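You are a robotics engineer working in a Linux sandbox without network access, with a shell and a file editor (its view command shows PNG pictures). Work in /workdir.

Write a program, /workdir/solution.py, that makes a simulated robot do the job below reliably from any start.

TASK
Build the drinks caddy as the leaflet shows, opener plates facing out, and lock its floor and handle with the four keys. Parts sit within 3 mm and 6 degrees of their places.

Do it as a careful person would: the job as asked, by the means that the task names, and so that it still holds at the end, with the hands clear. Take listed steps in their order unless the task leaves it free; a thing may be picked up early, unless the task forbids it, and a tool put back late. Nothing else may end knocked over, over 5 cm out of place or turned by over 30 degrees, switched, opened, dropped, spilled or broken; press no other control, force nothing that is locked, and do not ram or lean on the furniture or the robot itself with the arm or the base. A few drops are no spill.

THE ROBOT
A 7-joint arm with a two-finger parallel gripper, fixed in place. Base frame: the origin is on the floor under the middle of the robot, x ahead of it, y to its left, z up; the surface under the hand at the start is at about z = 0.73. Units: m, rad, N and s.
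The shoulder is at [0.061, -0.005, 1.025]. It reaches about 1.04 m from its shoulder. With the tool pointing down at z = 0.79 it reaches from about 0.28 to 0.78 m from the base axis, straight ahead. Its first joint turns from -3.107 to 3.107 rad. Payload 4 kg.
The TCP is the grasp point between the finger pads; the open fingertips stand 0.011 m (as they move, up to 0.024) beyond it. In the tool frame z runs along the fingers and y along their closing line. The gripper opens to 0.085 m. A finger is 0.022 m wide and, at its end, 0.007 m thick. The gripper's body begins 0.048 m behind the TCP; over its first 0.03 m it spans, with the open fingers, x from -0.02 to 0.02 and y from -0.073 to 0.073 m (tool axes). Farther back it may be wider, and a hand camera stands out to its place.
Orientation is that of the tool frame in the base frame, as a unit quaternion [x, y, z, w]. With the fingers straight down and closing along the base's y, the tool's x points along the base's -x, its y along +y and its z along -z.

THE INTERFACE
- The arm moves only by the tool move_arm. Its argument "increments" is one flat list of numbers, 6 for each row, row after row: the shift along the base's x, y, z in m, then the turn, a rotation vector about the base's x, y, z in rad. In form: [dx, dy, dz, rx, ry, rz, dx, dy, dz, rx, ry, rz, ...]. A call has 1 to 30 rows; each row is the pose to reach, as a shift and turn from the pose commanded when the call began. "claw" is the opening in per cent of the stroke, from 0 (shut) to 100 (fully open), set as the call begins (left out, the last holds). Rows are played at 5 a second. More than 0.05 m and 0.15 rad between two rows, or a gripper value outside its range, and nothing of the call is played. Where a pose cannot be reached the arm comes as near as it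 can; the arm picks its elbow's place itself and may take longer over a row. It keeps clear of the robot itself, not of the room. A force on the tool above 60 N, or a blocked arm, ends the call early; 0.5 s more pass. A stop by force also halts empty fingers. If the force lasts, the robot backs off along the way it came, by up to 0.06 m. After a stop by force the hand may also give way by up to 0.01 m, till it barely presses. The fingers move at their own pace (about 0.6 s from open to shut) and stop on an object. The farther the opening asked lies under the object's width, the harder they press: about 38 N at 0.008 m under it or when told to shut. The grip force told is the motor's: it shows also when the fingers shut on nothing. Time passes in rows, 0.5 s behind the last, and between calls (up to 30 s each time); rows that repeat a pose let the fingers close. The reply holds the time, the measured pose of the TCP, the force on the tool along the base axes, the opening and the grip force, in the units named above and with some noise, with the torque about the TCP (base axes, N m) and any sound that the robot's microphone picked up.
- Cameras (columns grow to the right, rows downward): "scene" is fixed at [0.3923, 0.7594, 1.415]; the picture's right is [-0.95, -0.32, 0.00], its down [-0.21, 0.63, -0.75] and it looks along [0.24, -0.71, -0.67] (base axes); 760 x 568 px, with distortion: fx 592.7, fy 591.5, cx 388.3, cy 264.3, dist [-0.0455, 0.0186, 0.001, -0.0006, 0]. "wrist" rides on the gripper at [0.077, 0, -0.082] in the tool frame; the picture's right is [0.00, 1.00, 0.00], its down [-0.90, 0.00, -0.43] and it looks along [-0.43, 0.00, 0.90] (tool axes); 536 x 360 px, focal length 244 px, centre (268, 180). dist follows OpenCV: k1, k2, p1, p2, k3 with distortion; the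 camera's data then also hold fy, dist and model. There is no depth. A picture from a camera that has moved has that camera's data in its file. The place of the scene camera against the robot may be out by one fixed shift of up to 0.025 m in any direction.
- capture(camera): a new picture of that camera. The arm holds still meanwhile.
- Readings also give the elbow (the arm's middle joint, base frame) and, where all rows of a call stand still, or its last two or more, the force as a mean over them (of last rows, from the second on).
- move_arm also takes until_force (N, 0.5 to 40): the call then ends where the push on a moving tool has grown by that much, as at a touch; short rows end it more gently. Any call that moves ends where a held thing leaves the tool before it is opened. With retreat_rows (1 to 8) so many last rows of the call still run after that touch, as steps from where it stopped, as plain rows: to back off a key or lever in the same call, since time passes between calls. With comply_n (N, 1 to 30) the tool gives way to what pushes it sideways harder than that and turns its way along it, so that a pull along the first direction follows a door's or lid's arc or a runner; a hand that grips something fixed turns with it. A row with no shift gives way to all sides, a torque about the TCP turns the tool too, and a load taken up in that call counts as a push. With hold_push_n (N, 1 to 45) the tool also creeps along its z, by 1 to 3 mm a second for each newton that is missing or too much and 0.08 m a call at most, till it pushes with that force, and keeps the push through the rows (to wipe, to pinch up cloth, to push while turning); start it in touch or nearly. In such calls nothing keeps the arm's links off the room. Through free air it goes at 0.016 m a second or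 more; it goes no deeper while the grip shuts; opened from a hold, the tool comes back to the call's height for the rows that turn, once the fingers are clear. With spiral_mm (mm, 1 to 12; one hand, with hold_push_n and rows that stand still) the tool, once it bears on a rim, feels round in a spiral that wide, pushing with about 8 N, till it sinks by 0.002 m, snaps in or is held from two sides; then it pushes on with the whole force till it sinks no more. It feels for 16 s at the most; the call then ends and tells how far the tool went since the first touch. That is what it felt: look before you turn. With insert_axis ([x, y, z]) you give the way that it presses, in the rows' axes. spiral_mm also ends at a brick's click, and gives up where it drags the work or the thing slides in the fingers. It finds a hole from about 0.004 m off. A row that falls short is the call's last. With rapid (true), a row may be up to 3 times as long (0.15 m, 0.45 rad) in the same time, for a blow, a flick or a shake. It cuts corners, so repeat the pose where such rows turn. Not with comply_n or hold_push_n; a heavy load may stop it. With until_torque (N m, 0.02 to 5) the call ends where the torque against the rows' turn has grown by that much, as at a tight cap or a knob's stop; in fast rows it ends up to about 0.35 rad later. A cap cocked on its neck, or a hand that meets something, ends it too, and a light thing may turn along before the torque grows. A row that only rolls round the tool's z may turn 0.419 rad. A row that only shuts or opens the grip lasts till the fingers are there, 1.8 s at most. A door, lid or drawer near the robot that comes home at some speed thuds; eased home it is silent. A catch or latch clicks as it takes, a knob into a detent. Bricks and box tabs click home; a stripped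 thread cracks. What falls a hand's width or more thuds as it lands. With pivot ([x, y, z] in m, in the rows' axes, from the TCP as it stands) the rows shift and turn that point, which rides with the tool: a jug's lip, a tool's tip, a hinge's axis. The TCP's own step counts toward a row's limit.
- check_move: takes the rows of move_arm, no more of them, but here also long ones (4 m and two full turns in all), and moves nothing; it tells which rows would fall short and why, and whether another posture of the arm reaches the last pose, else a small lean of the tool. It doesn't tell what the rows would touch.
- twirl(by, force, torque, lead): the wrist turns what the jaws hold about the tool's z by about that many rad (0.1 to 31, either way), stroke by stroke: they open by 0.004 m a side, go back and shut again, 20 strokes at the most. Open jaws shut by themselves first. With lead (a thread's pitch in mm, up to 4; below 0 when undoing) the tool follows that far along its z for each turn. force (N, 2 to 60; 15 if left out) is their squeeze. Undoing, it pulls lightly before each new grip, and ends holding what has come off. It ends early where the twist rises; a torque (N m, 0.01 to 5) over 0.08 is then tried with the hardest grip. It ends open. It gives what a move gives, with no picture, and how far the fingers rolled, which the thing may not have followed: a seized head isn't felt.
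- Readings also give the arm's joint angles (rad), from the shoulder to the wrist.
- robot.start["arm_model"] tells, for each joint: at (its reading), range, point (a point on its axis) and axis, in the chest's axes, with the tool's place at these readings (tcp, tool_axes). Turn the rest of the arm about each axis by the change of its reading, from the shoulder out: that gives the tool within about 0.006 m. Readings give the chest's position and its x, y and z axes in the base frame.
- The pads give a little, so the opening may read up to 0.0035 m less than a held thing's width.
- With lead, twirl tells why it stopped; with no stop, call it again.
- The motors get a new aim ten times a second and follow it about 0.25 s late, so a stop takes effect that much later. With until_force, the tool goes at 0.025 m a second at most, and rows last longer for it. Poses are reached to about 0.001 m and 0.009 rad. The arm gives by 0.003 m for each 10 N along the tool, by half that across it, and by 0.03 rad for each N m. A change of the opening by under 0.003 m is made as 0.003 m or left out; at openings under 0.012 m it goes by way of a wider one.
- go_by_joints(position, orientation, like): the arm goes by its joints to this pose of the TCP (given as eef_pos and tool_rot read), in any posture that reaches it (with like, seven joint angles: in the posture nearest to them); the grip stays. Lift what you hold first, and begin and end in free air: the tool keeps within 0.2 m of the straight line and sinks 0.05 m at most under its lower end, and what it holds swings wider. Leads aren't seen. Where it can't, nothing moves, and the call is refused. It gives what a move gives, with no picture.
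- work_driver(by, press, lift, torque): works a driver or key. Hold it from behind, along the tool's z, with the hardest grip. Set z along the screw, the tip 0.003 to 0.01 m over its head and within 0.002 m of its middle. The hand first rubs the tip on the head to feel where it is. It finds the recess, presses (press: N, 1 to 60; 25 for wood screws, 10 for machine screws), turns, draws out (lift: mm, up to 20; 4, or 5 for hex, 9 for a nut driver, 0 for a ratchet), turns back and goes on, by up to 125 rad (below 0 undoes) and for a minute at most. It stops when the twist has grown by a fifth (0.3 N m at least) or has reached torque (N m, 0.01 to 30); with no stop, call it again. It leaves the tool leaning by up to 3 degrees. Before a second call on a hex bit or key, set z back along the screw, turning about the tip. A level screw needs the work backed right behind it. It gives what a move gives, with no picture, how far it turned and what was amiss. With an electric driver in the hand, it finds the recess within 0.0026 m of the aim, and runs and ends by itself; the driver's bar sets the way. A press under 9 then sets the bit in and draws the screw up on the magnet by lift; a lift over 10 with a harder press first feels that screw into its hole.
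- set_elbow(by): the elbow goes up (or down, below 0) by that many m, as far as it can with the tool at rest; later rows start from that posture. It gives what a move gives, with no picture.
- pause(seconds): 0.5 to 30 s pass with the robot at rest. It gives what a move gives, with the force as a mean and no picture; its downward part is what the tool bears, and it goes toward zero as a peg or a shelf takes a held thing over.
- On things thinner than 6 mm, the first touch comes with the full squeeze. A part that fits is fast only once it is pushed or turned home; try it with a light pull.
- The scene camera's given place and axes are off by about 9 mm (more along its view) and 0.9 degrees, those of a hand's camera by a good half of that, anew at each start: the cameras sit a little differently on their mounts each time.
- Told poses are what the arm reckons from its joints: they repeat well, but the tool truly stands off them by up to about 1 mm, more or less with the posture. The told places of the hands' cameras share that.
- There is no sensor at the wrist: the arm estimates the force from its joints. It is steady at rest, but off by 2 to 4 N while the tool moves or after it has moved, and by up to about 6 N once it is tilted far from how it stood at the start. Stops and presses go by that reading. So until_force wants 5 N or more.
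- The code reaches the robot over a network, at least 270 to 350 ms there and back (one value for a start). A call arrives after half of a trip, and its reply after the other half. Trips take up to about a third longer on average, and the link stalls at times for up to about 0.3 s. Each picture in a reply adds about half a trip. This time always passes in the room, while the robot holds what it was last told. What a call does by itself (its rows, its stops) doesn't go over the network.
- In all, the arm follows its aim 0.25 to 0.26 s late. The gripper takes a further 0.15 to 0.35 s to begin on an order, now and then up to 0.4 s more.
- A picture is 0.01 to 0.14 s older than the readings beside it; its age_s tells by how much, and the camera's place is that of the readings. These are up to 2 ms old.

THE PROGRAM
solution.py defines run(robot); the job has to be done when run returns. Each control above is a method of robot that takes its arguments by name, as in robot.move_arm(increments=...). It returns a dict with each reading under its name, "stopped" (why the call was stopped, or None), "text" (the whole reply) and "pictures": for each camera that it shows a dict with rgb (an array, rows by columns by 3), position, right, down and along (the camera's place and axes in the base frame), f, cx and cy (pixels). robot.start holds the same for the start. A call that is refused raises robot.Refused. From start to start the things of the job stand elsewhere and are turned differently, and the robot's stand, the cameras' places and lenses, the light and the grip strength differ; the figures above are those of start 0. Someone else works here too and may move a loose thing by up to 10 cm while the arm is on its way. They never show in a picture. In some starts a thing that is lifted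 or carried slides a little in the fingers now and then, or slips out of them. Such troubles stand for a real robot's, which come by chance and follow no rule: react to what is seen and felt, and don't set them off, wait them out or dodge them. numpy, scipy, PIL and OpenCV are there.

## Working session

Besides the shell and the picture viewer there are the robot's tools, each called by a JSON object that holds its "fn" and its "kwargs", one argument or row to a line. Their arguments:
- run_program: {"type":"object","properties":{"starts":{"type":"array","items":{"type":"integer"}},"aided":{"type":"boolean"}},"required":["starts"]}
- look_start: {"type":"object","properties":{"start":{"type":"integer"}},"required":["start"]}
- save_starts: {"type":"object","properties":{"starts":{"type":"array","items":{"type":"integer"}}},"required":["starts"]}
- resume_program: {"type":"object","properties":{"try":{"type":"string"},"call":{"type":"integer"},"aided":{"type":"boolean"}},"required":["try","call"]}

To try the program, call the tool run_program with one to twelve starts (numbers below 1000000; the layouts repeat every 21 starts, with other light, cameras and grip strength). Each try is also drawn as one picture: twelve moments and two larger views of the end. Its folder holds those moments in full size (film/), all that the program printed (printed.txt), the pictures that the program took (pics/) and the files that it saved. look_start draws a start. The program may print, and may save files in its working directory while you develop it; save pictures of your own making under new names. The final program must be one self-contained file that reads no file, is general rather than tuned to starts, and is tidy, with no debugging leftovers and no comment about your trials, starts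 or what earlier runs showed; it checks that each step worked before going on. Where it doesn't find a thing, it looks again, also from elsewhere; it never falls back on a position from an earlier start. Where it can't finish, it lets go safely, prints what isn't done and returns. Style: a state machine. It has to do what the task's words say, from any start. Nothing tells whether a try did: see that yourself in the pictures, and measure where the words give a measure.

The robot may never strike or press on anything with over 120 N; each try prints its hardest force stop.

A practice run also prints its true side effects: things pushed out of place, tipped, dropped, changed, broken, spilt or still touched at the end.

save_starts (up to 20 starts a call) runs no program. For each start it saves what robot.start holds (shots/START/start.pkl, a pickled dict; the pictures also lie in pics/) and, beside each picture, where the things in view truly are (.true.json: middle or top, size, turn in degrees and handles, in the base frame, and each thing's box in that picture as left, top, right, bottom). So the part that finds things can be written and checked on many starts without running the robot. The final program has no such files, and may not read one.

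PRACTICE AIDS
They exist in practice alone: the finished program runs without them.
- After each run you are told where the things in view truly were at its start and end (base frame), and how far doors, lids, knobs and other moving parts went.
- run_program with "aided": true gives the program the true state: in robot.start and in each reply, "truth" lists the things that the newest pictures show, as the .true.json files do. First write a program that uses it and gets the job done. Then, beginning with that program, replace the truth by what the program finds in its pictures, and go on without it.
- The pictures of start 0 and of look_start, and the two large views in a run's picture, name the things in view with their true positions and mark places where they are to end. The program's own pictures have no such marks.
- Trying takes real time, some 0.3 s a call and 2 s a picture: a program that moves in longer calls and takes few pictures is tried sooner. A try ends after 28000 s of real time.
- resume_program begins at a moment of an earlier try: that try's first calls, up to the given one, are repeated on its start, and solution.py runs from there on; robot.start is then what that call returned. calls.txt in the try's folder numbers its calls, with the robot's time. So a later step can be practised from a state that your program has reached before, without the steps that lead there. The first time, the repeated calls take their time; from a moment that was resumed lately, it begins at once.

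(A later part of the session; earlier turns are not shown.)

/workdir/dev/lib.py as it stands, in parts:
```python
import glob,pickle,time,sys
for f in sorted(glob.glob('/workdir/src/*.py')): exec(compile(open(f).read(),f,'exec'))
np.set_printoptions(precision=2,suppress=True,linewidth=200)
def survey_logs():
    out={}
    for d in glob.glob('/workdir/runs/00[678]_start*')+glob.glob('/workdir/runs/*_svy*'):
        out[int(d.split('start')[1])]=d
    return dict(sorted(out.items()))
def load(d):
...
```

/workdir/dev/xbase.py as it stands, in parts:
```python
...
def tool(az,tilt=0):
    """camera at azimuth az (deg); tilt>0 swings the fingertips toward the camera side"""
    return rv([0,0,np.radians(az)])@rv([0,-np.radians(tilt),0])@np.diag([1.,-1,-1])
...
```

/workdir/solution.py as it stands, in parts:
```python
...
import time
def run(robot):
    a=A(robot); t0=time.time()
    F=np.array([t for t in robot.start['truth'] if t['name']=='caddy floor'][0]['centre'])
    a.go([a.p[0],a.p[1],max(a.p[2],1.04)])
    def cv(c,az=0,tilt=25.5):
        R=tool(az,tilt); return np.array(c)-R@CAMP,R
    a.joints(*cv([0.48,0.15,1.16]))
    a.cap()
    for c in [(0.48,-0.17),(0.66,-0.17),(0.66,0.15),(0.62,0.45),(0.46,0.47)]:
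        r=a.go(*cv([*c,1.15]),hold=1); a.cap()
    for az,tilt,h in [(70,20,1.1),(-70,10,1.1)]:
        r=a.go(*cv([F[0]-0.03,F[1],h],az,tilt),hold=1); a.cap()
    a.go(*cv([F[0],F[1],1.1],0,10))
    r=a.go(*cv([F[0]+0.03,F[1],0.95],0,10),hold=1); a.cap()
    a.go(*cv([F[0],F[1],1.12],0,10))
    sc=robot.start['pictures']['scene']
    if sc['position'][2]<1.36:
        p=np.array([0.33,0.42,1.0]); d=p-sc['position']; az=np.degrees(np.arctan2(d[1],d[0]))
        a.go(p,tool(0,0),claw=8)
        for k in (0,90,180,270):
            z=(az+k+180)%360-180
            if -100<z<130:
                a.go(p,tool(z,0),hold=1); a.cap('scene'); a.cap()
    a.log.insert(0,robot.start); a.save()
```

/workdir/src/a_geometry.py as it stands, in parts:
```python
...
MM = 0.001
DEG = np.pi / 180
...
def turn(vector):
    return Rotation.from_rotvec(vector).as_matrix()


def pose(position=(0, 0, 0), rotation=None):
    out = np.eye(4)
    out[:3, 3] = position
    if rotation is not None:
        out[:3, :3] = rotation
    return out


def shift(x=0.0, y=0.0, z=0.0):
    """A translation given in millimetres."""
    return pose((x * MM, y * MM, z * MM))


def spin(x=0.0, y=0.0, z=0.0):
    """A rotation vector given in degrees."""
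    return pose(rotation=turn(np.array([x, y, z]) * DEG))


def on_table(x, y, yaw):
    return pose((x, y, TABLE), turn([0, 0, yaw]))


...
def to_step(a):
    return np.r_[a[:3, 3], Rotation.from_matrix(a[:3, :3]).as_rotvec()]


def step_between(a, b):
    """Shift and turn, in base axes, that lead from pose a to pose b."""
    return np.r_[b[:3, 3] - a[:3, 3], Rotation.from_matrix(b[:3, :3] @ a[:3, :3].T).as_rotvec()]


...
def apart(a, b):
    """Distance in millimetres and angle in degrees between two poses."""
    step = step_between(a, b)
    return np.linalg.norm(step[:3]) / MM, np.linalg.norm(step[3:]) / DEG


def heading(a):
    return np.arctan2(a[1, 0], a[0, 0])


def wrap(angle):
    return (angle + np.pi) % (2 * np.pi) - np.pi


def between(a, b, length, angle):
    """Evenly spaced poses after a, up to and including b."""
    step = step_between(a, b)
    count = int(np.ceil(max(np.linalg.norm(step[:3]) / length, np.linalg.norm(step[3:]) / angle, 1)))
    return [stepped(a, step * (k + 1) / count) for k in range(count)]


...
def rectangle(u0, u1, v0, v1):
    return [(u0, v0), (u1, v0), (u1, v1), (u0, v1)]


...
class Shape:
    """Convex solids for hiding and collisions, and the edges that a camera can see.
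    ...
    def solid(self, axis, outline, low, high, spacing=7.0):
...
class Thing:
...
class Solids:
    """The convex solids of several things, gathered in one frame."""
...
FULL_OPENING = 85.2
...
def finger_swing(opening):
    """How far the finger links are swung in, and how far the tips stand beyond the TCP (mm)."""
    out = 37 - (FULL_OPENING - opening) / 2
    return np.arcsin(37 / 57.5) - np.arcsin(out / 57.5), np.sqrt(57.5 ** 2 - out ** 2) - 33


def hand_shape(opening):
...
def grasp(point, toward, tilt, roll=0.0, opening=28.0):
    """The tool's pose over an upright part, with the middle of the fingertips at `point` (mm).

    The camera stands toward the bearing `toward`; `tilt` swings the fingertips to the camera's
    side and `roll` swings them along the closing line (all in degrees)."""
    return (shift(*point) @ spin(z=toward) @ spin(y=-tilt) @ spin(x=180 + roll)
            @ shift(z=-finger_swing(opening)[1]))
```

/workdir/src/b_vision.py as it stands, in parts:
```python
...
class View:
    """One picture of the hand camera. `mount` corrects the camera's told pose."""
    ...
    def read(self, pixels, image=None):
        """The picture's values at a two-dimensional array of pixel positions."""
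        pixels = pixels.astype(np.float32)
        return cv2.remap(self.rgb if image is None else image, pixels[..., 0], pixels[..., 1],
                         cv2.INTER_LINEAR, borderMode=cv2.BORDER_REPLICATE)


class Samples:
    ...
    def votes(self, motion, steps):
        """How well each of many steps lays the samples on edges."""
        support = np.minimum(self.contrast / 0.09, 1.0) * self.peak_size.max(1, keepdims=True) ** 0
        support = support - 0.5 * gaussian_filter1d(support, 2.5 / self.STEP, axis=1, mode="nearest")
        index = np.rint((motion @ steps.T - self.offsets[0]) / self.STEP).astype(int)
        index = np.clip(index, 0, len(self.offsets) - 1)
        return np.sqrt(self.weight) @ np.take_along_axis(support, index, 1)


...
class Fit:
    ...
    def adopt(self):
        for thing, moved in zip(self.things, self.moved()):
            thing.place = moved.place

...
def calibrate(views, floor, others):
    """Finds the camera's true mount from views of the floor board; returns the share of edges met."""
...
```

```bash
cd /workdir; python - <<'E'
import re
p='src/b_vision.py'; s=open(p).read()
s=s.replace("np.minimum(self.contrast / 0.09, 1.0) * self.peak_size.max(1, keepdims=True) ** 0","np.minimum(self.contrast / 0.09, 1.0)")
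open(p,'w').write(s)
E
cat > src/c_arm.py <<'E'


# ---------------------------------------------------------------- reach and free space

SHOULDER = np.array([0.061, 0.0, 1.025])
UPPER_ARM, FOREARM, WRIST, STRETCH = 0.4207, 0.3144, 0.3095, 0.727
DOWN = np.diag([1.0, -1.0, -1.0])
TABLE_TOP = Thing("table", on_table(0.6, 0, 0), Shape().solid(2, rectangle(-600, 600, -1200, 1200), -90, 0, 3000))


class Trouble(Exception):
    """A step did not go as planned."""


def raised(place, height):
    return shift(z=height) @ place


def wrist_offset(tool):
    return tool[:3, 3] - WRIST * tool[:3, 2] - SHOULDER


def attitude(tool):
    """The tool's lean from straight down, the bearing of the wrist, and the camera's bearing from that."""
    axis = np.cross([0, 0, -1], tool[:3, 2])
    lean = axis * np.arccos(np.clip(-tool[2, 2], -1, 1)) / max(np.linalg.norm(axis), 1e-9)
    offset = wrist_offset(tool)
    bearing = np.arctan2(offset[1], offset[0])
    return lean, bearing, wrap(heading(turn(-lean) @ tool[:3, :3]) - bearing)


def reach_margin(tool):
    """How far a pose lies inside what the arm reaches with its elbow up, in millimetres or degrees."""
    offset = wrist_offset(tool)
    span = np.linalg.norm(offset)
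    margin = min(STRETCH - span, span - 0.26) / MM
    if margin < 0:
        return margin
    along = offset / span
    up = np.array([0, 0, 1]) - along[2] * along
    foot = (UPPER_ARM ** 2 - FOREARM ** 2 + span ** 2) / (2 * span)
    elbow = foot * along + np.sqrt(UPPER_ARM ** 2 - foot ** 2) * up / np.linalg.norm(up)
    bend = np.arccos((offset - elbow) @ tool[:3, 2] / FOREARM) / DEG
    return min(margin, 116 - bend, 155 - abs(attitude(tool)[2]) / DEG)


def drawn_in(tool):
    """The same pose, moved level toward the robot if that is needed to reach it."""
    offset = wrist_offset(tool)
    level = np.linalg.norm(offset[:2])
    excess = max(level - np.sqrt(max((STRETCH - 0.008) ** 2 - offset[2] ** 2, 0.01)), 0)
    return pose(np.r_[-offset[:2] * excess / level, 0]) @ tool


def glide(a, b, length, angle):
    """Poses on the straight line from a to b; the camera never swings past the robot's side."""
    (lean_a, *twist_a), (lean_b, *twist_b) = attitude(a), attitude(b)
    start = np.r_[a[:3, 3], lean_a, sum(twist_a)]
    change = np.r_[b[:3, 3], lean_b, sum(twist_b)] - start
    count = int(np.ceil(max(np.linalg.norm(change[:3]) / length, np.linalg.norm(change[3:]) / angle, 1)))
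    steps = start + change * np.arange(1, count + 1)[:, None] / count
    return [pose(s[:3], turn(s[3:6]) @ turn([0, 0, s[6]]) @ DOWN) for s in steps]


@lru_cache(maxsize=None)
def bare_hand(opening):
    return Solids([Thing("hand", np.eye(4), hand_shape(opening))])


class Space:
    """Things to keep clear of."""

    FAR = 15.0

    def __init__(self, things, table=True):
        self.solids = Solids(list(things) + [TABLE_TOP] * table)

    def gap(self, body, place):
        return self.solids.gap(body, place, self.FAR * MM) / MM

    def sweep(self, body, places, least=-np.inf):
        """The smallest gap (mm) of a body on straight lines through some places."""
        smallest = self.gap(body, places[0])
        for a, b in zip(places, places[1:]):
            for place in between(a, b, 0.012, 0.08):
                if smallest < least:
                    return smallest
                smallest = min(smallest, self.gap(body, place))
        return smallest

    def route(self, bodies, start, end):
        """The corners of the lowest clear way up from `start`, across, and down to `end`."""
        def gap(tool):
            return min(self.gap(body, tool) for body in bodies)

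        def clear(a, b, need):
            return all(reach_margin(p) > -1 and gap(p) >= need for p in glide(a, b, 0.012, 0.08))

        for wanted in (14.0, 7.0):
            leaving, arriving = (min(wanted, gap(p) - 0.7, 4.0) for p in (start, end))
            for level in max(start[2, 3], end[2, 3]) + np.arange(0, 0.4, 0.02):
                up, over = (drawn_in(raised(p, (level - p[2, 3]) / MM)) for p in (start, end))
                if clear(over, end, arriving) and clear(start, up, leaving) and clear(up, over, wanted):
                    return [up, over, end]
        raise Trouble("no clear way for the arm")


# ---------------------------------------------------------------- the arm

class Arm:
    """Moves are given from the measured pose, so that each one makes up for the last one's error."""

    def __init__(self, robot):
        self.robot, self.mount = robot, np.eye(4)
        self._note(robot.start)

    def _note(self, reply):
        self.tool = pose(reply["eef_pos"], Rotation.from_quat(reply["tool_rot"]).as_matrix())
        self.opening = reply["gripper_width"] / MM
        self.force = np.array(reply["contact_force"])
        self.stopped = reply["stopped"]

    def play(self, poses, **options):
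        """Goes through the poses; returns False if something stopped the tool."""
        for first in range(0, len(poses), 30):
            start = poses[first - 1] if first else self.tool
            rows = np.concatenate([step_between(start, p) for p in poses[first:first + 30]])
            self._note(self.robot.move_arm(increments=rows.tolist(), **options))
            if self.stopped:
                return False
        distance, angle = apart(self.tool, poses[-1])
        return distance < 8 and angle < 3

    def move(self, target, pace=0.04):
        if not self.play(glide(self.tool, target, pace, 0.13)):
            raise Trouble(f"the arm did not get to its pose ({self.stopped})")

    def settle(self, target):
        """Moves until the measured pose is the target, as nearly as the arm can."""
        for _ in range(3):
            distance, angle = apart(self.tool, target)
            if distance < 0.3 and angle < 0.13:
                break
            self.move(target, 0.02)

    def feel(self, targets, paces, force):
        """Goes slowly through the targets; returns True if the tool met something on the way."""
        poses = [self.tool]
        for target, pace in zip(targets, paces):
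            poses += between(poses[-1], target, pace * MM, 0.03)
        return not self.play(poses[1:], until_force=force)

    def set_opening(self, opening):
        self._note(self.robot.move_arm(increments=[0.0] * 6, claw=float(np.clip(100 * opening / FULL_OPENING, 0, 100))))

    def swing_to(self, target):
        """Goes by the joints into the elbow-up posture at a pose."""
        _, bearing, twist = attitude(target)
        self._note(self.robot.go_by_joints(
            position=target[:3, 3].tolist(), orientation=Rotation.from_matrix(target[:3, :3]).as_quat().tolist(),
            like=[float(bearing), 0.6, 0.0, 1.3, 0.0, 1.1, float(twist)]))

    def look(self):
        view = View(self.robot.capture(camera="wrist")["pictures"]["wrist"], self.opening, self.mount)
        self.tool = view.tool
        return view
E
sed -i '1i from functools import lru_cache\n' src/a_geometry.py; head -8 src/a_geometry.py; python - <<'E'
import pickle
L=pickle.load(open('/workdir/runs/005_start3/log.pkl','rb'))
import numpy as np
for x in L[22:31]:
    p=x['pictures'].get('wrist')
    print(x['eef_pos'],x['tool_rot'],x['contact_force'],x['gripper_width'],x['stopped'], p and p['position'])
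print(L[27]['text'])
E
```

```text
from functools import lru_cache

import cv2
import numpy as np
from scipy.ndimage import gaussian_filter1d
from scipy.spatial.transform import Rotation

MM = 0.001
[0.5196, -0.2241, 1.0295] [-0.647, 0.731, 0.143, 0.163] [0.1, 0.1, 2.1] 0.0851 None [ 0.507  -0.3277  1.069 ]
[0.5196, -0.2241, 1.0295] [-0.647, 0.731, 0.143, 0.163] [0.1, 0.1, 2.1] 0.0851 None None
[0.5644, 0.3856, 0.9444] [0.997, 0.078, 0.001, 0.001] [-1.9, -2.1, -0.1] 0.043 None [0.6403 0.3974 1.0248]
[0.5644, 0.3856, 0.9446] [0.997, 0.078, 0.001, 0.001] [-1.9, -2.2, 0.1] 0.0178 None [0.6402 0.3975 1.0251]
[0.5648, 0.3857, 0.9747] [0.997, 0.078, 0.001, 0.001] [1.1, -1.5, -1.7] 0.0178 None [0.6406 0.3975 1.0549]
[0.5648, 0.3857, 0.9747] [0.997, 0.078, 0.001, 0.001] [1.1, -1.5, -1.7] 0.0178 None None
[0.5723, 0.2774, 0.9749] [1.0, 0.0, -0.001, 0.002] [-0.5, -1.9, -2.3] 0.0178 None [0.6494 0.2774 1.0548]
[0.5725, 0.2783, 0.9371] [1.0, -0.001, -0.001, 0.002] [0.6, -0.2, -2.5] 0.0178 None [0.6495 0.2782 1.0171]
[0.5721, 0.2778, 0.9366] [1.0, -0.001, 0.0, 0.002] [0.5, -1.0, -0.7] 0.0511 None [0.6492 0.2776 1.0164]
taken
```

```bash
cd /workdir; python - <<'E'
p='src/c_arm.py'; s=open(p).read()
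old=s[s.index('class Space:'):s.index('    def sweep(')]
new='''class Space:
    """Things to keep clear of. The `close` ones are placed so surely that the hand may come nearer."""

    FAR, TRUST = 15.0, 4.0

    def __init__(self, things, close=()):
        self.far = Solids([t for t in things if t not in close])
        self.close = Solids(list(close) + [TABLE_TOP])

    def gap(self, body, place):
        return min(self.far.gap(body, place, self.FAR * MM) / MM,
                   self.close.gap(body, place, self.FAR * MM) / MM + self.TRUST)

'''
s=s.replace(old,new)
s=s.replace("min(wanted, gap(p) - 0.7, 4.0)","min(gap(p) - 0.7, 6.0)")
open(p,'w').write(s)
E
cat > src/d_plan.py <<'E'


# ---------------------------------------------------------------- grips and seats

HALF_TURN = spin(z=180)
APPROACH = 40.0
ENOUGH, PLENTY = 3.0, 9.0


class Grip:
    """A way to hold a part. `cost` tells, in millimetres of clearance, how much less it is liked."""

    def __init__(self, width, point, toward, tilt=0, roll=0, cost=0.0, spare=18):
        self.width, self.cost, self.wide = width, cost, width + spare
        self.tool = grasp(point, toward, tilt, roll, width)


def key_grip(tilt, cost, corner=-4.0, height=23.5):
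    """Across the head, with the pads' inner edge at `corner`, so that they stay off the end."""
    lean = abs(tilt) * DEG
    return Grip(28, (corner + 11 * np.cos(lean), 0, height + 11 * np.sin(lean)), 0, tilt, cost=cost, spare=14)


END_GRIPS = [Grip(18, (0, 0, 184), toward, tilt, cost=abs(tilt) / 5)
             for toward in (90, -90) for tilt in (0, 10, 20, -10)]
SIDE_GRIPS = [Grip(8, (0, along * sense, 52), 90 * sense, tilt, cost=abs(tilt) / 5 + abs(along - 16) / 8)
              for sense in (1, -1) for along in (16, 28, 0) for tilt in (0, 12, -10)]
CROSS_GRIPS = [Grip(6, (0, along * sense, 29), 90 * sense, tilt, cost=abs(tilt) / 5 + abs(along - 22) / 8)
               for sense in (1, -1) for along in (22, 0) for tilt in (0, 12, 24)]
SHORT_GRIPS = [Grip(6, (0, along * sense, 34), 90 * sense, tilt)
               for sense in (1, -1) for along, tilt in ((36, 15), (42, 15), (46, 20), (42, 10))]
LOW_KEY_GRIPS = [key_grip(tilt, cost) for tilt, cost in ((-27, 0), (-24, 0.5), (-31, 0.5))]
HIGH_KEY_GRIPS = [key_grip(tilt, abs(tilt + 10) / 8) for tilt in (-10, 0, -20, -30)]
THREAD_GRIPS = [Grip(26, (-26, 0, 7.5), 0, tilt, roll, cost=abs(roll) / 3 + abs(tilt - 25) / 8, spare=12)
                for tilt in (25, 15) for roll in (0, 5, -5, 10, -10, 14, -14)]
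PUSH_GRIPS = [Grip(26, (along, 0, 5), 0, tilt, spare=12) for along, tilt in ((52, 18), (52, 10))]


class Seat:
    """A part's way home: its poses in the caddy's frame, of which the last two bound the insertion."""

    def __init__(self, name, kind, manner, home, steps, grips, side=1):
        self.name, self.kind, self.manner, self.grips = name, kind, manner, grips
        mirror = np.eye(4) if side > 0 else HALF_TURN
        self.home = mirror @ home
        self.way = [mirror @ step @ home for step in steps]


def leaflet_steps():
    """The leaflet's steps in order; each lists the seats of which one is to be filled."""
    home, along = shift(), spin(z=90)
    sides = {"left": 1, "right": -1}
    key_way = [shift(14, 0, 32), shift(0.3, 0, 26), home]
    steps = [[Seat(f"{name} end", "end", "slide", shift(77), [shift(48, 0, 14), shift(48), home], END_GRIPS, side)]
             for name, side in sides.items()]
    steps += [[Seat(f"{name} floor key", "key", "lower", shift(92.5, 0, 2), key_way, LOW_KEY_GRIPS, side)]
              for name, side in sides.items()]
    steps += [[Seat(f"{name} side", "side", "lower", shift(0, 72, 24) @ along, [shift(z=88), shift(z=80), home],
                    SIDE_GRIPS, side)] for name, side in (("far", -1), ("near", 1))]
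    steps.append([Seat("cross divider", "cross divider", "lower", shift(z=48), [shift(z=58), shift(z=52), home],
                       CROSS_GRIPS)])
    steps.append([Seat("short divider", "short divider", "lower", shift(z=48) @ along,
                       [shift(z=58) @ spin(z=askew), shift(z=52), shift(z=12)], SHORT_GRIPS) for askew in (20, -20)])
    steps.append([Seat("handle's first end", "handle", "thread", shift(-77, 0, 173), [shift(-136), shift(-125), home],
                       THREAD_GRIPS, side) for side in (1, -1)])
    steps.append([Seat("handle", "handle", "push", shift(z=173), [shift(-77), shift(-49), home], PUSH_GRIPS, side)
                  for side in (1, -1)])
    steps += [[Seat(f"{name} handle key", "key", "lower", shift(92.5, 0, 169), key_way, HIGH_KEY_GRIPS, side)]
              for name, side in sides.items()]
    return steps


def pick_margin(space, place, grip, least=-np.inf):
    tools = [place @ grip.tool, raised(place @ grip.tool, APPROACH)]
    margin = min(reach_margin(tools[0]) + 2, reach_margin(tools[1]) + 8)
    return margin if margin < least else min(margin, space.sweep(bare_hand(grip.wide), tools, least))


def put_margin(space, way, grip, least=-np.inf):
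    tools = [place @ grip.tool for place in way]
    margin = min(reach_margin(tool) for tool in tools)
    return margin if margin < least else min(margin, space.sweep(bare_hand(grip.width + 8), tools, least))


class Errand:
    """One part, taken with one grip (from its other side if `flip` is a half turn) to one seat."""

    def __init__(self, part, flip, grip, seat, merit):
        self.part, self.flip, self.grip, self.seat, self.merit = part, flip, grip, seat, merit


def best_errand(parts, seats, frame, things, built):
    """The errand with the most room for the hand, or None if none has enough."""
    best = None
    for part in parts:
        others = [t for t in things if t is not part]
        fixed = [t for t in built if t is not part]
        putting = Space(others, fixed)
        picking = Space(others, fixed if part in built else [])
        flips = [np.eye(4)] + [HALF_TURN] * (part.kind != "end")
        for seat in seats:
            way = [frame @ place for place in seat.way]
            for grip in sorted(seat.grips, key=lambda g: g.cost):
                least = max(ENOUGH, best.merit + grip.cost) if best else ENOUGH
                put = min(put_margin(putting, way, grip, least), PLENTY) if least < PLENTY else 0
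                for flip in flips if put > least else []:
                    place = part.place @ flip
                    if seat.manner == "push" and max(apart(place, way[0])) > 25:
                        continue
                    margin = min(put, pick_margin(picking, place, grip, least))
                    twists = sum(abs(attitude(p @ grip.tool)[2]) for p in (place, way[-1]))
                    merit = margin - grip.cost - 0.2 * twists
                    if margin > ENOUGH and (best is None or merit > best.merit):
                        best = Errand(part, flip, grip, seat, merit)
    return best
E
cat > dev/t_plan.py <<'E'
from lib import *
def orient(T):
    fl=[t for t in T if t.kind=='floor'][0]
    if fl.place[1,0]<0: fl.place=fl.place@HALF_TURN
    return fl
if __name__=='__main__':
  for s,d in survey_logs().items():
    V,T=load(d); fl=orient(T); built=[fl]; t0=time.time(); o=[]
    for seats in leaflet_steps():
        parts=[t for t in T if t.kind==seats[0].kind and (t not in built or seats[0].manner=='push')]
        if seats[0].kind=='end': parts=[min(parts,key=lambda t:apart(t.place,fl.place@seats[0].home)[0])]
        e=best_errand(parts,seats,fl.place,T,built)
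        o.append('--' if e is None else '%.0f'%e.merit)
        p,seat=(e.part,e.seat) if e else (parts[0],seats[0])
        p.place=fl.place@seat.home
        if p not in built: built.append(p)
    print(s,len(T),' '.join('%3s'%x for x in o),round(time.time()-t0,1))
E
cd dev; python t_plan.py
```

```text
0 16   7   9  --   6   9   9   2   9   4   9  --   6 0.3
1 16   9   9   6   5   9   9   8   9   7   8   6   4 0.3
2 16   9   7   6   6   9   8   6   9  --   8   6   6 0.3
3 16   9   9   6   6   9   9   8   9  --   8   6   6 0.2
4 16   9   9   6   6   9   8   3   9   3   9   6   6 0.2
5 16   7   9  --   6   9   6   5   9  --   8  --  -- 0.2
6 16   9   9   6   5   9   9   8   9   4   9   6   5 0.3
7 16   9   9   6   6   9   9   8   9   3   8   6   5 0.2
8 16   9   9   5   6   9   9   7   9  --   8   6   6 0.2
9 16   9   9   6   5   9   9   6   9   7   8   6   5 0.2
10 16   9   7   5   6   9   9   8   9  --   8   6   5 0.3
11 16   9   9   2  --   9   8   3   9  --   8   5  -- 0.2
12 16   9   9   6   5   9   9   8   9  --   8   2  -- 0.2
13 16   9   9   5   6   9   9   8   9   0   8   6   6 0.3
14 16   9   9   6   5   9   9   7   9   7   9   6   6 0.2
15 16   7   9  --   6   9   8   5   9   7   9   5  -- 0.2
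16 16   9   9   6   6   9   9   8   9   7   8   6   6 0.2
17 16   9   9   6   6   6   8   7   9  --   8  --  -- 0.2
18 16   9   9   6   6   9   9   2   9   7   9   5  -- 0.2
19 16   9   9   5   6   9   9   8   9   7   8   6   5 0.2
```

```bash
cd /workdir; cat > src/f_job.py <<'E'


# ---------------------------------------------------------------- the job

SURVEY = [(0.48, 0.15), (0.48, -0.17), (0.66, -0.17), (0.66, 0.15), (0.62, 0.45), (0.46, 0.47)]
LIFT = 25.0


def overhead(x, y, height=1.15, bearing=0.0):
    """The tool's pose that makes the camera look straight down from a point."""
    rotation = turn([0, 0, bearing]) @ turn([0, -25.5 * DEG, 0]) @ DOWN
    return pose(np.array([x, y, height]) - rotation @ CAMERA_MOUNT[:3, 3], rotation)


class Job:
    """The state machine: each state does its work and returns the next one."""

    def __init__(self, robot):
        self.arm = Arm(robot)
        self.steps = leaflet_steps()
        self.things, self.built = [], []
        self.errand, self.hold = None, None

    # ------------------------------------------------------------ helpers

    @property
    def frame(self):
        return self.built[0].place

    def others(self, *things):
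        return [t for t in self.things if t not in things]

    def way(self):
        return [self.frame @ place for place in self.errand.seat.way]

    def tool_for(self, place):
        return place @ inv(self.hold)

    def travel(self, target, opening=None):
        """Up, across and down to a pose, with the held part or with the fingers at `opening`."""
        part = [self.errand.part] if self.hold is not None else []
        bodies = [bare_hand(round(self.arm.opening if part else opening))]
        bodies += [Solids([Thing(t.kind, self.hold)]) for t in part]
        space = Space(self.others(*part), [t for t in self.built if t not in part])
        for corner in space.route(bodies, self.arm.tool, target):
            if max(apart(self.arm.tool, corner)) > 1:
                self.arm.move(corner, 0.03 if part else 0.045)
            if part:
                self.check_hold()
            elif abs(self.arm.opening - opening) > 2:
                self.arm.set_opening(opening)

    def check_hold(self):
        self.errand.part.place = self.arm.tool @ self.hold
        if not -4.5 < self.arm.opening - self.errand.grip.width < 2.5:
            raise Trouble(f"the {self.errand.part.kind} is not in the fingers")

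    def refit(self, view, things):
        """Corrects the place of upright things that move as one."""
        frame, others = things[0].place, self.others(*things)
        fit = Fit([view], things, others, frame, [4, 4, 0.5, 0.03, 0.03, 3], {0: 6, 1: 6, 5: 4})
        if fit.score < 0.5:
            raise Trouble(f"the {things[0].kind} is not where it was")
        fit.adopt()
        return fit

    def refit_hold(self, view):
        part = self.errand.part
        part.place = view.tool @ self.hold
        pads = view.tool @ shift(z=finger_swing(self.errand.grip.width)[1] - 8)
        fit = Fit([view], [part], self.others(part), pads, [1.5, 0.7, 0.7, 0.2, 0.5, 0.3])
        slid = Fit([view], [part], self.others(part), pads, [3, 0.7, 3, 0.2, 3, 0.3], {0: 8, 2: 8, 4: 8})
        if slid.score > fit.score + 0.1:
            fit = slid
        fit.adopt()
        self.hold = inv(view.tool) @ part.place
        return fit

    def sight(self):
        """Measures the caddy and the held part in one picture."""
        view = self.arm.look()
        self.refit_hold(view)
        self.refit(view, [t for t in self.built if t is not self.errand.part])

    # ------------------------------------------------------------ states

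    def survey(self):
        self.arm.move(raised(self.arm.tool, max(1.04 - self.arm.tool[2, 3], 0) / MM))
        self.arm.swing_to(overhead(*SURVEY[0]))
        views = []
        for spot in SURVEY:
            self.arm.move(overhead(*spot))
            views.append(self.arm.look())
        self.things = find_things(views)
        self.arm.mount = views[0].mount
        self.built = [t for t in self.things if t.kind == "floor"]
        return self.choose

    def choose(self):
        if not self.steps:
            return None
        seats = self.steps[0]
        parts = [t for t in self.things if t.kind == seats[0].kind and (t in self.built) == (seats[0].manner == "push")]
        if seats[0].kind in ("end", "side"):
            parts = [min(parts, key=lambda t: apart(t.place, self.frame @ seats[0].home)[0])]
        self.errand = best_errand(parts, seats, self.frame, self.things, self.built)
        if self.errand is None:
            raise Trouble(f"no room for the {seats[0].name}")
        self.errand.part.place = self.errand.part.place @ self.errand.flip
        return self.approach

    def approach(self):
        part, grip = self.errand.part, self.errand.grip
        self.travel(raised(part.place @ grip.tool, APPROACH), grip.wide)
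        self.refit(self.arm.look(), [part])
        self.arm.settle(raised(part.place @ grip.tool, APPROACH))
        return self.take

    def take(self):
        part, grip = self.errand.part, self.errand.grip
        if self.arm.feel([part.place @ grip.tool], [5], 12):
            raise Trouble(f"the fingers met something at the {part.kind}")
        self.arm.settle(part.place @ grip.tool)
        self.arm.set_opening(0)
        self.hold = inv(grip.tool)
        self.check_hold()
        if self.errand.seat.manner == "push":
            return self.align
        self.arm.move(raised(self.arm.tool, LIFT), 0.01)
        self.check_hold()
        return self.carry

    def carry(self):
        self.travel(self.tool_for(self.way()[0]))
        return self.align

    def align(self):
        self.sight()
        if self.errand.seat.manner == "slide":
            self.arm.settle(self.tool_for(self.way()[0]))
            self.arm.feel([self.tool_for(raised(self.way()[1], z)) for z in (3, -3)], [4, 0.6], 6)
            self.arm.settle(raised(self.arm.tool, 0.3))
        else:
            self.arm.settle(self.tool_for(self.way()[1]))
        for _ in range(3):
            self.sight()
            target = self.tool_for(self.way()[1])
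            if self.errand.seat.manner == "slide":
                target[2, 3] = self.arm.tool[2, 3]
            distance, angle = apart(self.errand.part.place, target @ self.hold)
            self.arm.settle(target)
            if distance < 1.0 and angle < 0.6:
                break
        return self.insert

    def insert(self):
        start, home = self.way()[-2:]
        manner = self.errand.seat.manner
        run = home[:3, 3] - start[:3, 3]
        length = np.linalg.norm(run) / MM
        beyond = {"lower": 2.0, "slide": 2.0, "thread": 0.0, "push": 0.0}[manner] * (self.errand.part.kind != "short divider")
        origin = self.arm.tool
        marks = [pose(run * d / length) @ origin for d in (10, length - 4, length + beyond)]
        self.arm.feel(marks, [1.5, 5, 1.5], 8)
        self.check_hold()
        short = (home[:3, 3] - self.errand.part.place[:3, 3]) @ run / np.linalg.norm(run) / MM
        if short > 2.5:
            raise Trouble(f"the {self.errand.seat.name} stops {short:.0f} mm short")
        return self.release

    def release(self):
        part, seat = self.errand.part, self.errand.seat
        back = self.tool_for(self.way()[0]) if part.kind == "key" else raised(self.arm.tool, APPROACH)
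        self.arm.set_opening(self.errand.grip.width + 9)
        self.hold = None
        part.place = self.frame @ seat.home
        if part not in self.built:
            self.built.append(part)
        self.arm.move(back, 0.015)
        return self.check

    def check(self):
        self.refit(self.arm.look(), self.built)
        self.steps.pop(0)
        return self.choose


def run(robot):
    job = Job(robot)
    state = job.survey
    try:
        while state:
            state = state()
    except Trouble as trouble:
        print("Not done:", trouble)
E
cat > src/e_find.py <<'E'


def find_things(views):
    things = TRUTH_THINGS()
    floor = [t for t in things if t.kind == "floor"][0]
    if floor.place[1, 0] < 0:
        floor.place = floor.place @ HALF_TURN
    calibrate(views, floor, [t for t in things if t is not floor])
    return things
E
cat > dev/debug.py <<'E'


# ================================================================ development only
import pickle, time, traceback, copy
np.set_printoptions(precision=2, suppress=True, linewidth=200)
LOG = []; TRUTH = {}; JOB = [None]; NCALL = [0]; LAST = [None]
def _kind(n): return n.replace('caddy ','').replace('tusk ','').replace('end rack','rack').replace('board rack','rack')
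def _tplace(t):
    k=_kind(t['name']); p=on_table(*t['centre'][:2],t['yaw']*DEG); p[2,3]=t['foot_top_z'][0]
    if t['name']=='end rack': p=p@spin(z=180)
    if k=='leaflet': p=p@spin(z=90)@shift(-96.5)
    return p
def TRUTH_THINGS():
    return [Thing(_kind(t['name']),_tplace(t)) for t in TRUTH.values() if _kind(t['name']) in SHAPES]
class Spy:
    def __init__(s,r): s.r=r; s.start=r.start; s.Refused=r.Refused; s.t=0
    def __getattr__(s,n):
        def f(**k):
            r=getattr(s.r,n)(**k); NCALL[0]+=1
            if n=='capture':
                LAST[0]=r.get('truth')
                for t in r.get('truth') or []:
                    if 'yaw' in t and 'size' in t: TRUTH[(t['name'],tuple(t['centre']))]=t
                j=JOB[0]
                LOG.append(dict(picture=r['pictures'][k['camera']],camera=k['camera'],opening=j.arm.opening,mount=j.arm.mount,truth=r.get('truth'),call=NCALL[0],
                    things=[(t.kind,t.place.copy(),t in j.built) for t in j.things],hold=j.hold,
                    part=j.things.index(j.errand.part) if j.errand and j.errand.part in j.things else None,state=getattr(j,'dbg',''),seat=j.errand and j.errand.seat.name))
                print(f'    [{NCALL[0]}] picture {len(LOG)-1}')
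            elif n!='check_move':
                s.t=r['time_s']
                inc=np.reshape(k.get('increments',[0]*6),(-1,6))
                print(f"    [{NCALL[0]}] {r['time_s']:.0f}s {n[:4]} {len(inc)} {inc[-1]/Fit.UNIT} {({a:b for a,b in k.items() if a in('claw','until_force')}) or ''} -> {r['eef_pos']} F{r['contact_force']} T{r['ft_torque']} w{r['gripper_width']*1000:.1f} el{r['elbow'][2]:.2f} {r['stopped'] or ''}")
            return r
        return f
def _wrap(cls,name):
    f=getattr(cls,name)
    def g(self,*a,**k):
        r=f(self,*a,**k)
        if r is not None and hasattr(r,'score'):
            print(f'    {name} {r.things[0].kind} x{len(r.things)} score {r.score:.2f} n{r.count} off {r.offset} sd {r.spread}')
            LOG[-1]['after']=[(t.kind,t.place.copy(),t in self.built) for t in self.things]
        return r
    setattr(cls,name,g)
for _n in ('refit','refit_hold'): _wrap(Job,_n)
def _relative():
    T=[t for t in LAST[0] or [] if 'yaw' in t and 'size' in t]; fl=[t for t in T if t['name']=='caddy floor']
    if not fl: return
    p=_tplace(fl[0]); p=p@HALF_TURN if p[1,0]<0 else p
    o=f"  truth floor {fl[0]['centre']} {fl[0]['yaw']} t{fl[0]['tilt']}:"
    for t in T:
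        q=inv(p)@_tplace(t)
        if t is not fl[0] and np.abs(q[:2,3]).max()<0.135 and _kind(t['name']) not in('key block','rack'): o+=f" {_kind(t['name'])}{(q[:3,3]/MM).round(0).astype(int).tolist()}/{heading(q)/DEG:.0f}/t{t['tilt']}"
    print(o)
def _state(name):
    f=getattr(Job,name)
    def g(self):
        self.dbg=name; JOB[0]=self
        e=self.errand
        print(f"  {name}" if name!='approach' else f"== {e.seat.name}: {e.part.kind} at {e.part.place[:3,3].round(3).tolist()} merit {e.merit:.1f} grip {to_step(e.grip.tool)[:3]/MM} z {e.grip.tool[:3,2]}")
        try: r=f(self)
        except Trouble as t: print('!! trouble in',name,':',t); raise
        if name in('check',): _relative()
        return r
    setattr(Job,name,g)
for _n in STATES: _state(_n)
_run=run
def run(robot):
    t0=time.process_time()
    try: _run(Spy(robot))
    except Exception: traceback.print_exc(); print(traceback.format_exc())
    finally:
        for x in LOG: x['picture']=dict(x['picture'],rgb=cv2.imencode('.png',x['picture']['rgb'])[1])
        pickle.dump(LOG,open('log.pkl','wb')); print('cpu',round(time.process_time()-t0),'\n.\n.\n.\n.\n.\n.\n.\n.\n.\n.\n.\n.\n.\n.\n.\n.\n.\n.\n.\n.')
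E
cat > build.py <<'E'
import glob,sys,re
s=''.join(open(f).read() for f in sorted(glob.glob('/workdir/src/*.py')))
if 'final' not in sys.argv:
    body=s[s.index('# ------------------------------------------------------------ states'):s.index('\ndef run(')]
    s+='\nSTATES=%r\n'%re.findall(r'    def (\w+)\(self\)',body)+open('/workdir/dev/debug.py').read()
    for a in sys.argv[1:]:
        if a.endswith('.py'): s+=open(a).read()
open('/workdir/solution.py','w').write(s); compile(s,'solution.py','exec'); print(s.count('\n'),'lines')
E
python build.py
```

```text
1116 lines
```

{"fn": "run_program", "kwargs": {
  "starts": [1,9,14],
  "aided": true
}}

```text
start 1: the program ran to its end; ended at 74 s after 48 calls; force stops 0; side effects: caddy end0 is still touched; picture: runs/009_start1/film.png
truly, at the start (base frame, m): caddy floor middle [0.56, 0.07, 0.742], turned -102.0 degrees; caddy end middle [0.49, 0.378, 0.844], turned 89.0 degrees; caddy side middle [0.491, 0.434, 0.774], turned -91.0 degrees; cross divider middle [0.492, 0.486, 0.762], turned -91.0 degrees; caddy end middle [0.614, -0.124, 0.844], turned -93.0 degrees; caddy side middle [0.611, -0.18, 0.774], turned -93.0 degrees; short divider middle [0.608, -0.232, 0.762], turned -93.0 degrees; caddy handle middle [0.643, 0.368, 0.739], turned -80.0 degrees; tusk key middle [0.44, 0.31, 0.751], turned 69.0 degrees; tusk key middle [0.374, 0.329, 0.751], turned 132.0 degrees; tusk key middle [0.424, 0.031, 0.751], turned 42.0 degrees; tusk key middle [0.349, -0.051, 0.751], turned 25.0 degrees; end rack middle [0.491, 0.43, 0.743], turned -91.0 degrees; key block middle [0.368, 0.12, 0.742], turned -90.0 degrees
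truly, at the end (base frame, m): caddy floor middle [0.559, 0.058, 0.742], turned -104.0 degrees; caddy end middle [0.58, 0.137, 0.836], turned 76.0 degrees; caddy side middle [0.491, 0.429, 0.774], turned -92.0 degrees; cross divider middle [0.493, 0.482, 0.762], turned -92.0 degrees; caddy end middle [0.614, -0.124, 0.844], turned -93.0 degrees; caddy side middle [0.611, -0.18, 0.774], turned -93.0 degrees; short divider middle [0.608, -0.232, 0.762], turned -93.0 degrees; caddy handle middle [0.643, 0.368, 0.739], turned -80.0 degrees; tusk key middle [0.44, 0.31, 0.751], turned 69.0 degrees; tusk key middle [0.374, 0.329, 0.751], turned 132.0 degrees; tusk key middle [0.424, 0.031, 0.751], turned 42.0 degrees; tusk key middle [0.349, -0.051, 0.751], turned 25.0 degrees; caddy leaflet middle [0.813, 0.158, 0.863], turned -89.0 degrees; key block middle [0.368, 0.12, 0.742], turned -90.0 degrees; end rack middle [0.491, 0.425, 0.743], turned -92.0 degrees; board rack middle [0.611, -0.176, 0.743], turned -93.0 degrees
row's line, as far along as the tool got
    [36] picture 8
    refit_hold end x1 score 0.24 n184 off [-0.68  0.3   1.36 -0.03  0.27 -0.25] sd [0.16 0.1  0.2  0.11 0.06 0.18]
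    refit floor x1 score 0.83 n351 off [-3.61  0.61 -0.3  -0.    0.   -0.29] sd [0.11 0.08 0.16 0.03 0.03 0.04]
    [37] 60s move 1 [-0.32 -3.83  0.    0.21  0.52 -0.56]  -> [0.5917, 0.1818, 0.9389] F[0.2, 1.5, -0.7] T[-0.08, 0.17, -0.14] w18.1 el1.34 
    [38] 62s move 1 [-0.18 -0.44 -0.55 -0.49  0.08  0.21]  -> [0.5908, 0.1813, 0.9385] F[1.4, 2.7, 0.0] T[0.11, 0.27, 0.03] w18.1 el1.34 
    [39] 63s move 1 [ 0.72  0.06 -0.15  0.08  0.01 -0.03]  -> [0.5913, 0.1812, 0.9387] F[0.1, 3.0, 0.1] T[0.09, 0.26, -0.02] w18.1 el1.33 
    [40] picture 9
    refit_hold end x1 score 0.25 n183 off [-1.06  0.54  2.24  0.2   0.66 -0.19] sd [0.16 0.09 0.19 0.11 0.06 0.17]
    refit floor x1 score 0.83 n354 off [-1.47  0.1  -0.23 -0.    0.    0.08] sd [0.11 0.08 0.17 0.03 0.03 0.04]
    [41] 64s move 1 [ 1.18 -0.9   0.    0.03  0.53 -0.13]  -> [0.5932, 0.18, 0.9394] F[-1.4, 2.0, 1.1] T[-0.03, -0.16, 0.02] w18.1 el1.33 
    [42] 65s move 1 [-0.86  0.3  -0.4  -0.27  0.04 -0.13]  -> [0.5919, 0.1809, 0.9389] F[1.0, 2.3, 1.1] T[0.12, -0.04, -0.11] w18.1 el1.33 
    [43] 66s move 1 [ 0.44 -0.6   0.1  -0.13  0.26  0.09]  -> [0.5925, 0.1797, 0.9386] F[1.0, 2.6, 3.0] T[0.14, 0.18, -0.02] w18.1 el1.33 
    [44] picture 10
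    refit_hold end x1 score 0.26 n181 off [-0.22  0.2   0.63  0.13  0.53 -0.09] sd [0.16 0.08 0.19 0.1  0.06 0.15]
    refit floor x1 score 0.84 n353 off [-2.08 -0.78 -0.06 -0.    0.01 -0.39] sd [0.11 0.08 0.17 0.03 0.03 0.04]
    [45] 68s move 1 [ 1.67 -2.    0.    0.24  0.69 -0.5 ]  -> [0.5939, 0.1783, 0.9392] F[-0.9, 2.8, 2.9] T[0.14, -0.09, -0.03] w18.1 el1.33 
    [46] 69s move 1 [ 0.04 -0.24 -0.36 -0.34  0.02 -0.14]  -> [0.5946, 0.179, 0.9392] F[0.1, 3.2, 4.2] T[0.07, -0.05, -0.06] w18.1 el1.33 
    [47] 70s move 1 [-0.66 -0.94 -0.36 -0.35 -0.09  0.09]  -> [0.5938, 0.1786, 0.9388] F[-0.3, 2.6, 3.9] T[0.63, -0.14, 0.07] w18.1 el1.33 
  insert
    [48] 74s move 19 [-11.2  -48.73   0.04   0.     0.     0.  ] {'until_force': 8} -> [0.5848, 0.1377, 0.9378] F[-0.3, 0.4, 1.4] T[-0.12, 0.09, -0.11] w18.1 el1.34 stopped in row 15: the force on the tool changed by as much as was asked; the commanded pose now lies on the row's line, as far along as the tool got
!! trouble in insert : the left end stops 4 mm short
Not done: the left end stops 4 mm short
cpu 1 
.
.
.
.
.
.
.
.
.
.
.
.
.
.
.
.
.
.
.
.

start 9: the program ran to its end; ended at 58 s after 38 calls; force stops 0; side effects: caddy end0 is still touched; picture: runs/009_start9/film.png
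truly, at the start (base frame, m): caddy floor middle [0.546, 0.097, 0.742], turned -89.0 degrees; caddy end middle [0.628, 0.344, 0.844], turned 101.0 degrees; caddy side middle [0.617, 0.399, 0.774], turned -79.0 degrees; cross divider middle [0.607, 0.45, 0.762], turned -79.0 degrees; caddy end middle [0.518, -0.081, 0.844], turned -75.0 degrees; caddy side middle [0.532, -0.135, 0.774], turned -75.0 degrees; short divider middle [0.546, -0.185, 0.762], turned -75.0 degrees; caddy handle middle [0.692, 0.131, 0.739], turned -81.0 degrees; tusk key middle [0.56, 0.24, 0.751], turned -46.0 degrees; tusk key middle [0.659, -0.048, 0.751], turned 23.0 degrees; tusk key middle [0.458, 0.4, 0.751], turned 61.0 degrees; tusk key middle [0.388, -0.021, 0.751], turned -103.0 degrees; board rack middle [0.531, -0.131, 0.743], turned -75.0 degrees; key block middle [0.418, 0.12, 0.742], turned -90.0 degrees
truly, at the end (base frame, m): caddy floor middle [0.547, 0.064, 0.742], turned -89.0 degrees; caddy end middle [0.549, 0.182, 0.838], turned 91.0 degrees; caddy side middle [0.617, 0.399, 0.774], turned -79.0 degrees; cross divider middle [0.607, 0.45, 0.762], turned -79.0 degrees; caddy end middle [0.518, -0.082, 0.844], turned -76.0 degrees; caddy side middle [0.532, -0.136, 0.774], turned -76.0 degrees; short divider middle [0.545, -0.187, 0.762], turned -76.0 degrees; caddy handle middle [0.692, 0.131, 0.739], turned -81.0 degrees; tusk key middle [0.561, 0.277, 0.736], turned 68.0 degrees; tusk key middle [0.659, -0.048, 0.751], turned 23.0 degrees; tusk key middle [0.458, 0.4, 0.751], turned 61.0 degrees; tusk key middle [0.388, -0.021, 0.751], turned -103.0 degrees; key block middle [0.418, 0.12, 0.742], turned -90.0 degrees; end rack middle [0.618, 0.395, 0.743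], turned -79.0 degrees; caddy leaflet middle [0.845, 0.021, 0.863], turned -89.0 degrees; board rack middle [0.531, -0.133, 0.743], turned -76.0 degrees
11] F[0.4, 0.4, -3.3] T[-0.22, 0.07, -0.01] w18.0 el1.25 
  carry
    [26] 41s move 2 [-10.05  -6.15  40.     0.     0.     0.  ]  -> [0.6204, 0.343, 1.0111] F[0.2, -0.3, -2.5] T[-0.16, -0.03, -0.07] w18.0 el1.26 
    [27] 43s move 5 [ -66.36 -116.55   -0.     -0.03    0.05  -10.23]  -> [0.5535, 0.2252, 1.0114] F[-0.6, 1.4, -2.6] T[-0.44, -0.09, -0.06] w18.0 el1.37 
    [28] 44s move 2 [  0.54   1.25 -59.05  -0.03  -0.3   -0.01]  -> [0.5513, 0.2285, 0.9453] F[-2.6, 2.5, -11.5] T[-0.46, -0.03, -0.15] w17.5 el1.36 
  align
    [29] picture 7
    refit_hold end x1 score 0.32 n205 off [ 0.99 -0.12 -6.95  0.03  1.02 -0.04] sd [0.14 0.13 0.11 0.13 0.06 0.24]
    refit floor x1 score 0.89 n311 off [ 0.24  1.95 -4.88  0.   -0.02  0.05] sd [0.14 0.09 0.2  0.03 0.03 0.04]
    [30] 46s move 1 [ -2.88  -0.21 -10.1    0.06   1.09   0.39]  -> [0.5519, 0.2267, 0.9425] F[-1.0, 0.7, -0.3] T[-0.32, -0.07, 0.07] w18.0 el1.36 
    [31] 47s move 1 [-0.75 -0.24 -1.92 -0.28  0.03  0.01]  -> [0.5506, 0.2273, 0.9422] F[-1.2, 0.5, 2.2] T[0.05, -0.19, 0.09] w18.0 el1.36 
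    [32] 48s move 1 [ 0.55 -0.84 -1.62 -0.05  0.38 -0.22]  -> [0.5508, 0.2269, 0.9422] F[-2.7, 1.4, 6.6] T[0.07, -0.27, 0.1] w18.0 el1.36 
    [33] 49s move 15 [  0.34  -0.44 -18.62  -0.17   0.38  -0.22] {'until_force': 6} -> [0.5512, 0.2265, 0.9423] F[-0.5, 1.2, 1.4] T[-0.32, 0.06, -0.08] w18.0 el1.36 stopped in row 3: the force on the tool changed by as much as was asked; the commanded pose now lies on the row's line, as far along as the tool got
    [34] picture 8
    refit_hold end x1 score 0.33 n206 off [-0.59  0.37  0.89  0.03  0.27 -0.05] sd [0.13 0.13 0.11 0.13 0.06 0.23]
    refit floor x1 score 0.89 n327 off [-0.48 -1.23  0.45 -0.01  0.01 -0.02] sd [0.12 0.08 0.17 0.03 0.03 0.03]
    [35] 51s move 1 [ 1.66  0.25  0.   -0.    0.32 -0.06]  -> [0.5525, 0.2267, 0.9431] F[-0.6, 1.1, 1.5] T[-0.29, -0.18, -0.01] w18.0 el1.35 
    [36] 52s move 1 [ 0.57 -0.27 -0.63  0.02 -0.27 -0.05]  -> [0.5532, 0.2266, 0.9432] F[-1.7, 1.1, 3.0] T[-0.29, -0.11, -0.04] w18.0 el1.35 
    [37] 53s move 1 [-0.13 -0.17 -0.73 -0.09 -0.39 -0.05]  -> [0.5522, 0.2271, 0.9428] F[-1.8, 1.4, 3.4] T[-0.18, 0.05, -0.05] w18.0 el1.35 
  insert
    [38] 58s move 19 [  0.73 -49.99   0.02   0.     0.     0.  ] {'until_force': 8} -> [0.5536, 0.1783, 0.9417] F[-0.7, 4.4, -0.4] T[0.47, -0.08, 0.11] w18.0 el1.37 
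!! trouble in insert : the left end stops 4 mm short
Not done: the left end stops 4 mm short
cpu 1 
.
.
.
.
.
.
.
.
.
.
.
.
.
.
.
.
.
.
.
.

start 14: the program ran to its end; ended at 97 s after 61 calls; force stops 0; side effects: caddy end1 is still touched; picture: runs/009_start14/film.png
truly, at the start (base frame, m): caddy floor middle [0.545, 0.233, 0.742], turned 85.0 degrees; caddy end middle [0.571, 0.424, 0.844], turned 105.0 degrees; caddy side middle [0.556, 0.478, 0.774], turned -75.0 degrees; cross divider middle [0.542, 0.528, 0.762], turned -75.0 degrees; caddy end middle [0.549, -0.092, 0.844], turned -94.0 degrees; caddy side middle [0.546, -0.148, 0.774], turned -94.0 degrees; short divider middle [0.542, -0.2, 0.762], turned -94.0 degrees; caddy handle middle [0.675, 0.085, 0.739], turned -93.0 degrees; tusk key middle [0.423, 0.503, 0.751], turned -101.0 degrees; tusk key middle [0.361, 0.16, 0.751], turned 21.0 degrees; tusk key middle [0.42, -0.126, 0.751], turned -112.0 degrees; tusk key middle [0.405, 0.455, 0.751], turned -73.0 degrees; key block middle [0.418, 0.17, 0.742], turned -90.0 degrees; end rack middle [0.557, 0.474, 0.743], turned -75.0 degrees; caddy leaflet middle [0.863, 0.211, 0.863], turned -84.0 degrees
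truly, at the end (base frame, m): caddy floor middle [0.546, 0.213, 0.746], turned 87.0 degrees; caddy end middle [0.551, 0.297, 0.845], turned 86.0 degrees; caddy side middle [0.557, 0.475, 0.774], turned -75.0 degrees; cross divider middle [0.543, 0.526, 0.762], turned -75.0 degrees; caddy end middle [0.54, 0.098, 0.857], turned -94.0 degrees; caddy side middle [0.546, -0.148, 0.774], turned -94.0 degrees; short divider middle [0.542, -0.2, 0.762], turned -94.0 degrees; caddy handle middle [0.675, 0.085, 0.739], turned -93.0 degrees; tusk key middle [0.423, 0.503, 0.751], turned -101.0 degrees; tusk key middle [0.361, 0.16, 0.751], turned 21.0 degrees; tusk key middle [0.42, -0.126, 0.751], turned -112.0 degrees; tusk key middle [0.405, 0.455, 0.751], turned -73.0 degrees; key block middle [0.418, 0.17, 0.742], turned -90.0 degrees; board rack middle [0.546, -0.144, 0.743], turned -94.0 degrees; caddy leaflet middle [0.863, 0.211, 0.863], turned -84.0 degrees; end rack middle [0.558, 0.472, 0.743], turned -75.0 degrees
1.0058] F[-0.4, 0.0, -0.7] T[-0.11, -0.22, 0.0] w35.9 el1.35 
    [46] 78s move 9 [  -1.9  -395.4     0.6     0.09   -0.58    0.36]  -> [0.5494, -0.0907, 1.0071] F[-1.3, 0.6, -0.4] T[-0.22, -0.15, -0.09] w35.9 el1.40 
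    [47] 80s move 1 [ -0.4   -1.3  -20.7    0.11  -0.     0.13]  -> [0.5494, -0.0936, 0.9869] F[-0.4, 0.5, -0.5] T[-0.09, 0.08, -0.09] w35.9 el1.39 
    [48] picture 10
    refit end x1 score 0.83 n153 off [ 2.9  -0.97 -1.1   0.01  0.01  0.2 ] sd [0.11 0.13 0.16 0.03 0.03 0.07]
    [49] 81s move 1 [-1.25 -1.83 -1.74  0.09 -0.04  0.35]  -> [0.5477, -0.0949, 0.9853] F[-0.1, 1.3, 0.1] T[-0.19, 0.07, 0.05] w35.9 el1.40 
    [50] 82s move 1 [ 0.11  0.03 -0.   -0.33  0.12 -0.25]  -> [0.5476, -0.0944, 0.9845] F[-0.2, 1.1, 0.1] T[-0.23, 0.06, 0.07] w35.9 el1.40 
    [51] 83s move 1 [ 0.21 -0.47  0.8   0.13 -0.01 -0.25]  -> [0.5486, -0.095, 0.9857] F[-0.3, 0.7, 0.2] T[-0.08, -0.09, -0.1] w35.9 el1.39 
  take
    [52] 86s move 9 [ -0.79   0.13 -40.4    0.13  -0.01   0.33] {'until_force': 12} -> [0.5474, -0.0951, 0.9451] F[-1.0, 0.0, 1.3] T[-0.06, -0.07, -0.06] w35.9 el1.39 
    [53] 87s move 1 [ 0.41  0.23  0.2  -0.33  0.   -0.25]  -> [0.5473, -0.0953, 0.9456] F[0.1, -0.3, 0.7] T[-0.08, 0.11, 0.14] w35.9 el1.39 
    [54] 88s move 1 [ 0.51  0.43 -0.3   0.24 -0.13  0.44]  -> [0.5486, -0.0947, 0.9454] F[-0.8, -0.4, 0.5] T[0.01, -0.14, -0.08] w35.9 el1.39 
    [55] 89s move 1 [-0.79 -0.17 -0.1  -0.33  0.   -0.13]  -> [0.5469, -0.0953, 0.9453] F[1.2, 0.5, 0.0] T[-0.16, 0.25, -0.2] w35.9 el1.39 
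    [56] 90s move 1 [0. 0. 0. 0. 0. 0.] {'claw': 0.0} -> [0.547, -0.0948, 0.9453] F[0.6, 1.4, 0.1] T[0.12, 0.2, -0.08] w18.1 el1.39 
    [57] 92s move 3 [ 0.  0. 25.  0.  0. -0.]  -> [0.5471, -0.0944, 0.9701] F[-0.7, 0.4, -4.8] T[-0.15, -0.16, -0.17] w18.1 el1.39 
  carry
    [58] 93s move 1 [ 0.  0. 20. -0. -0.  0.]  -> [0.5471, -0.0948, 0.99] F[0.1, 1.2, -3.1] T[-0.24, -0.02, -0.01] w18.1 el1.40 
    [59] 95s move 7 [ -9.35 193.78   0.1    0.21   0.28   0.  ]  -> [0.5377, 0.0997, 0.9902] F[-0.3, -0.9, -3.7] T[0.03, -0.1, -0.21] w18.1 el1.40 
    [60] 96s move 2 [  0.05  -0.72 -38.03  -0.26   0.07   0.  ]  -> [0.5387, 0.0979, 0.9575] F[-3.3, -0.1, 8.9] T[-0.21, -0.07, -0.04] w17.7 el1.39 
  align
    [61] picture 11
    refit_hold end x1 score 0.35 n169 off [ 1.43 -0.28 -1.86 -0.04 -0.67 -0.15] sd [0.11 0.13 0.12 0.15 0.07 0.24]
!! trouble in align : the floor is not where it was
Not done: the floor is not where it was
cpu 1 
.
.
.
.
.
.
.
.
.
.
.
.
.
.
.
.
.
.
.
.
```

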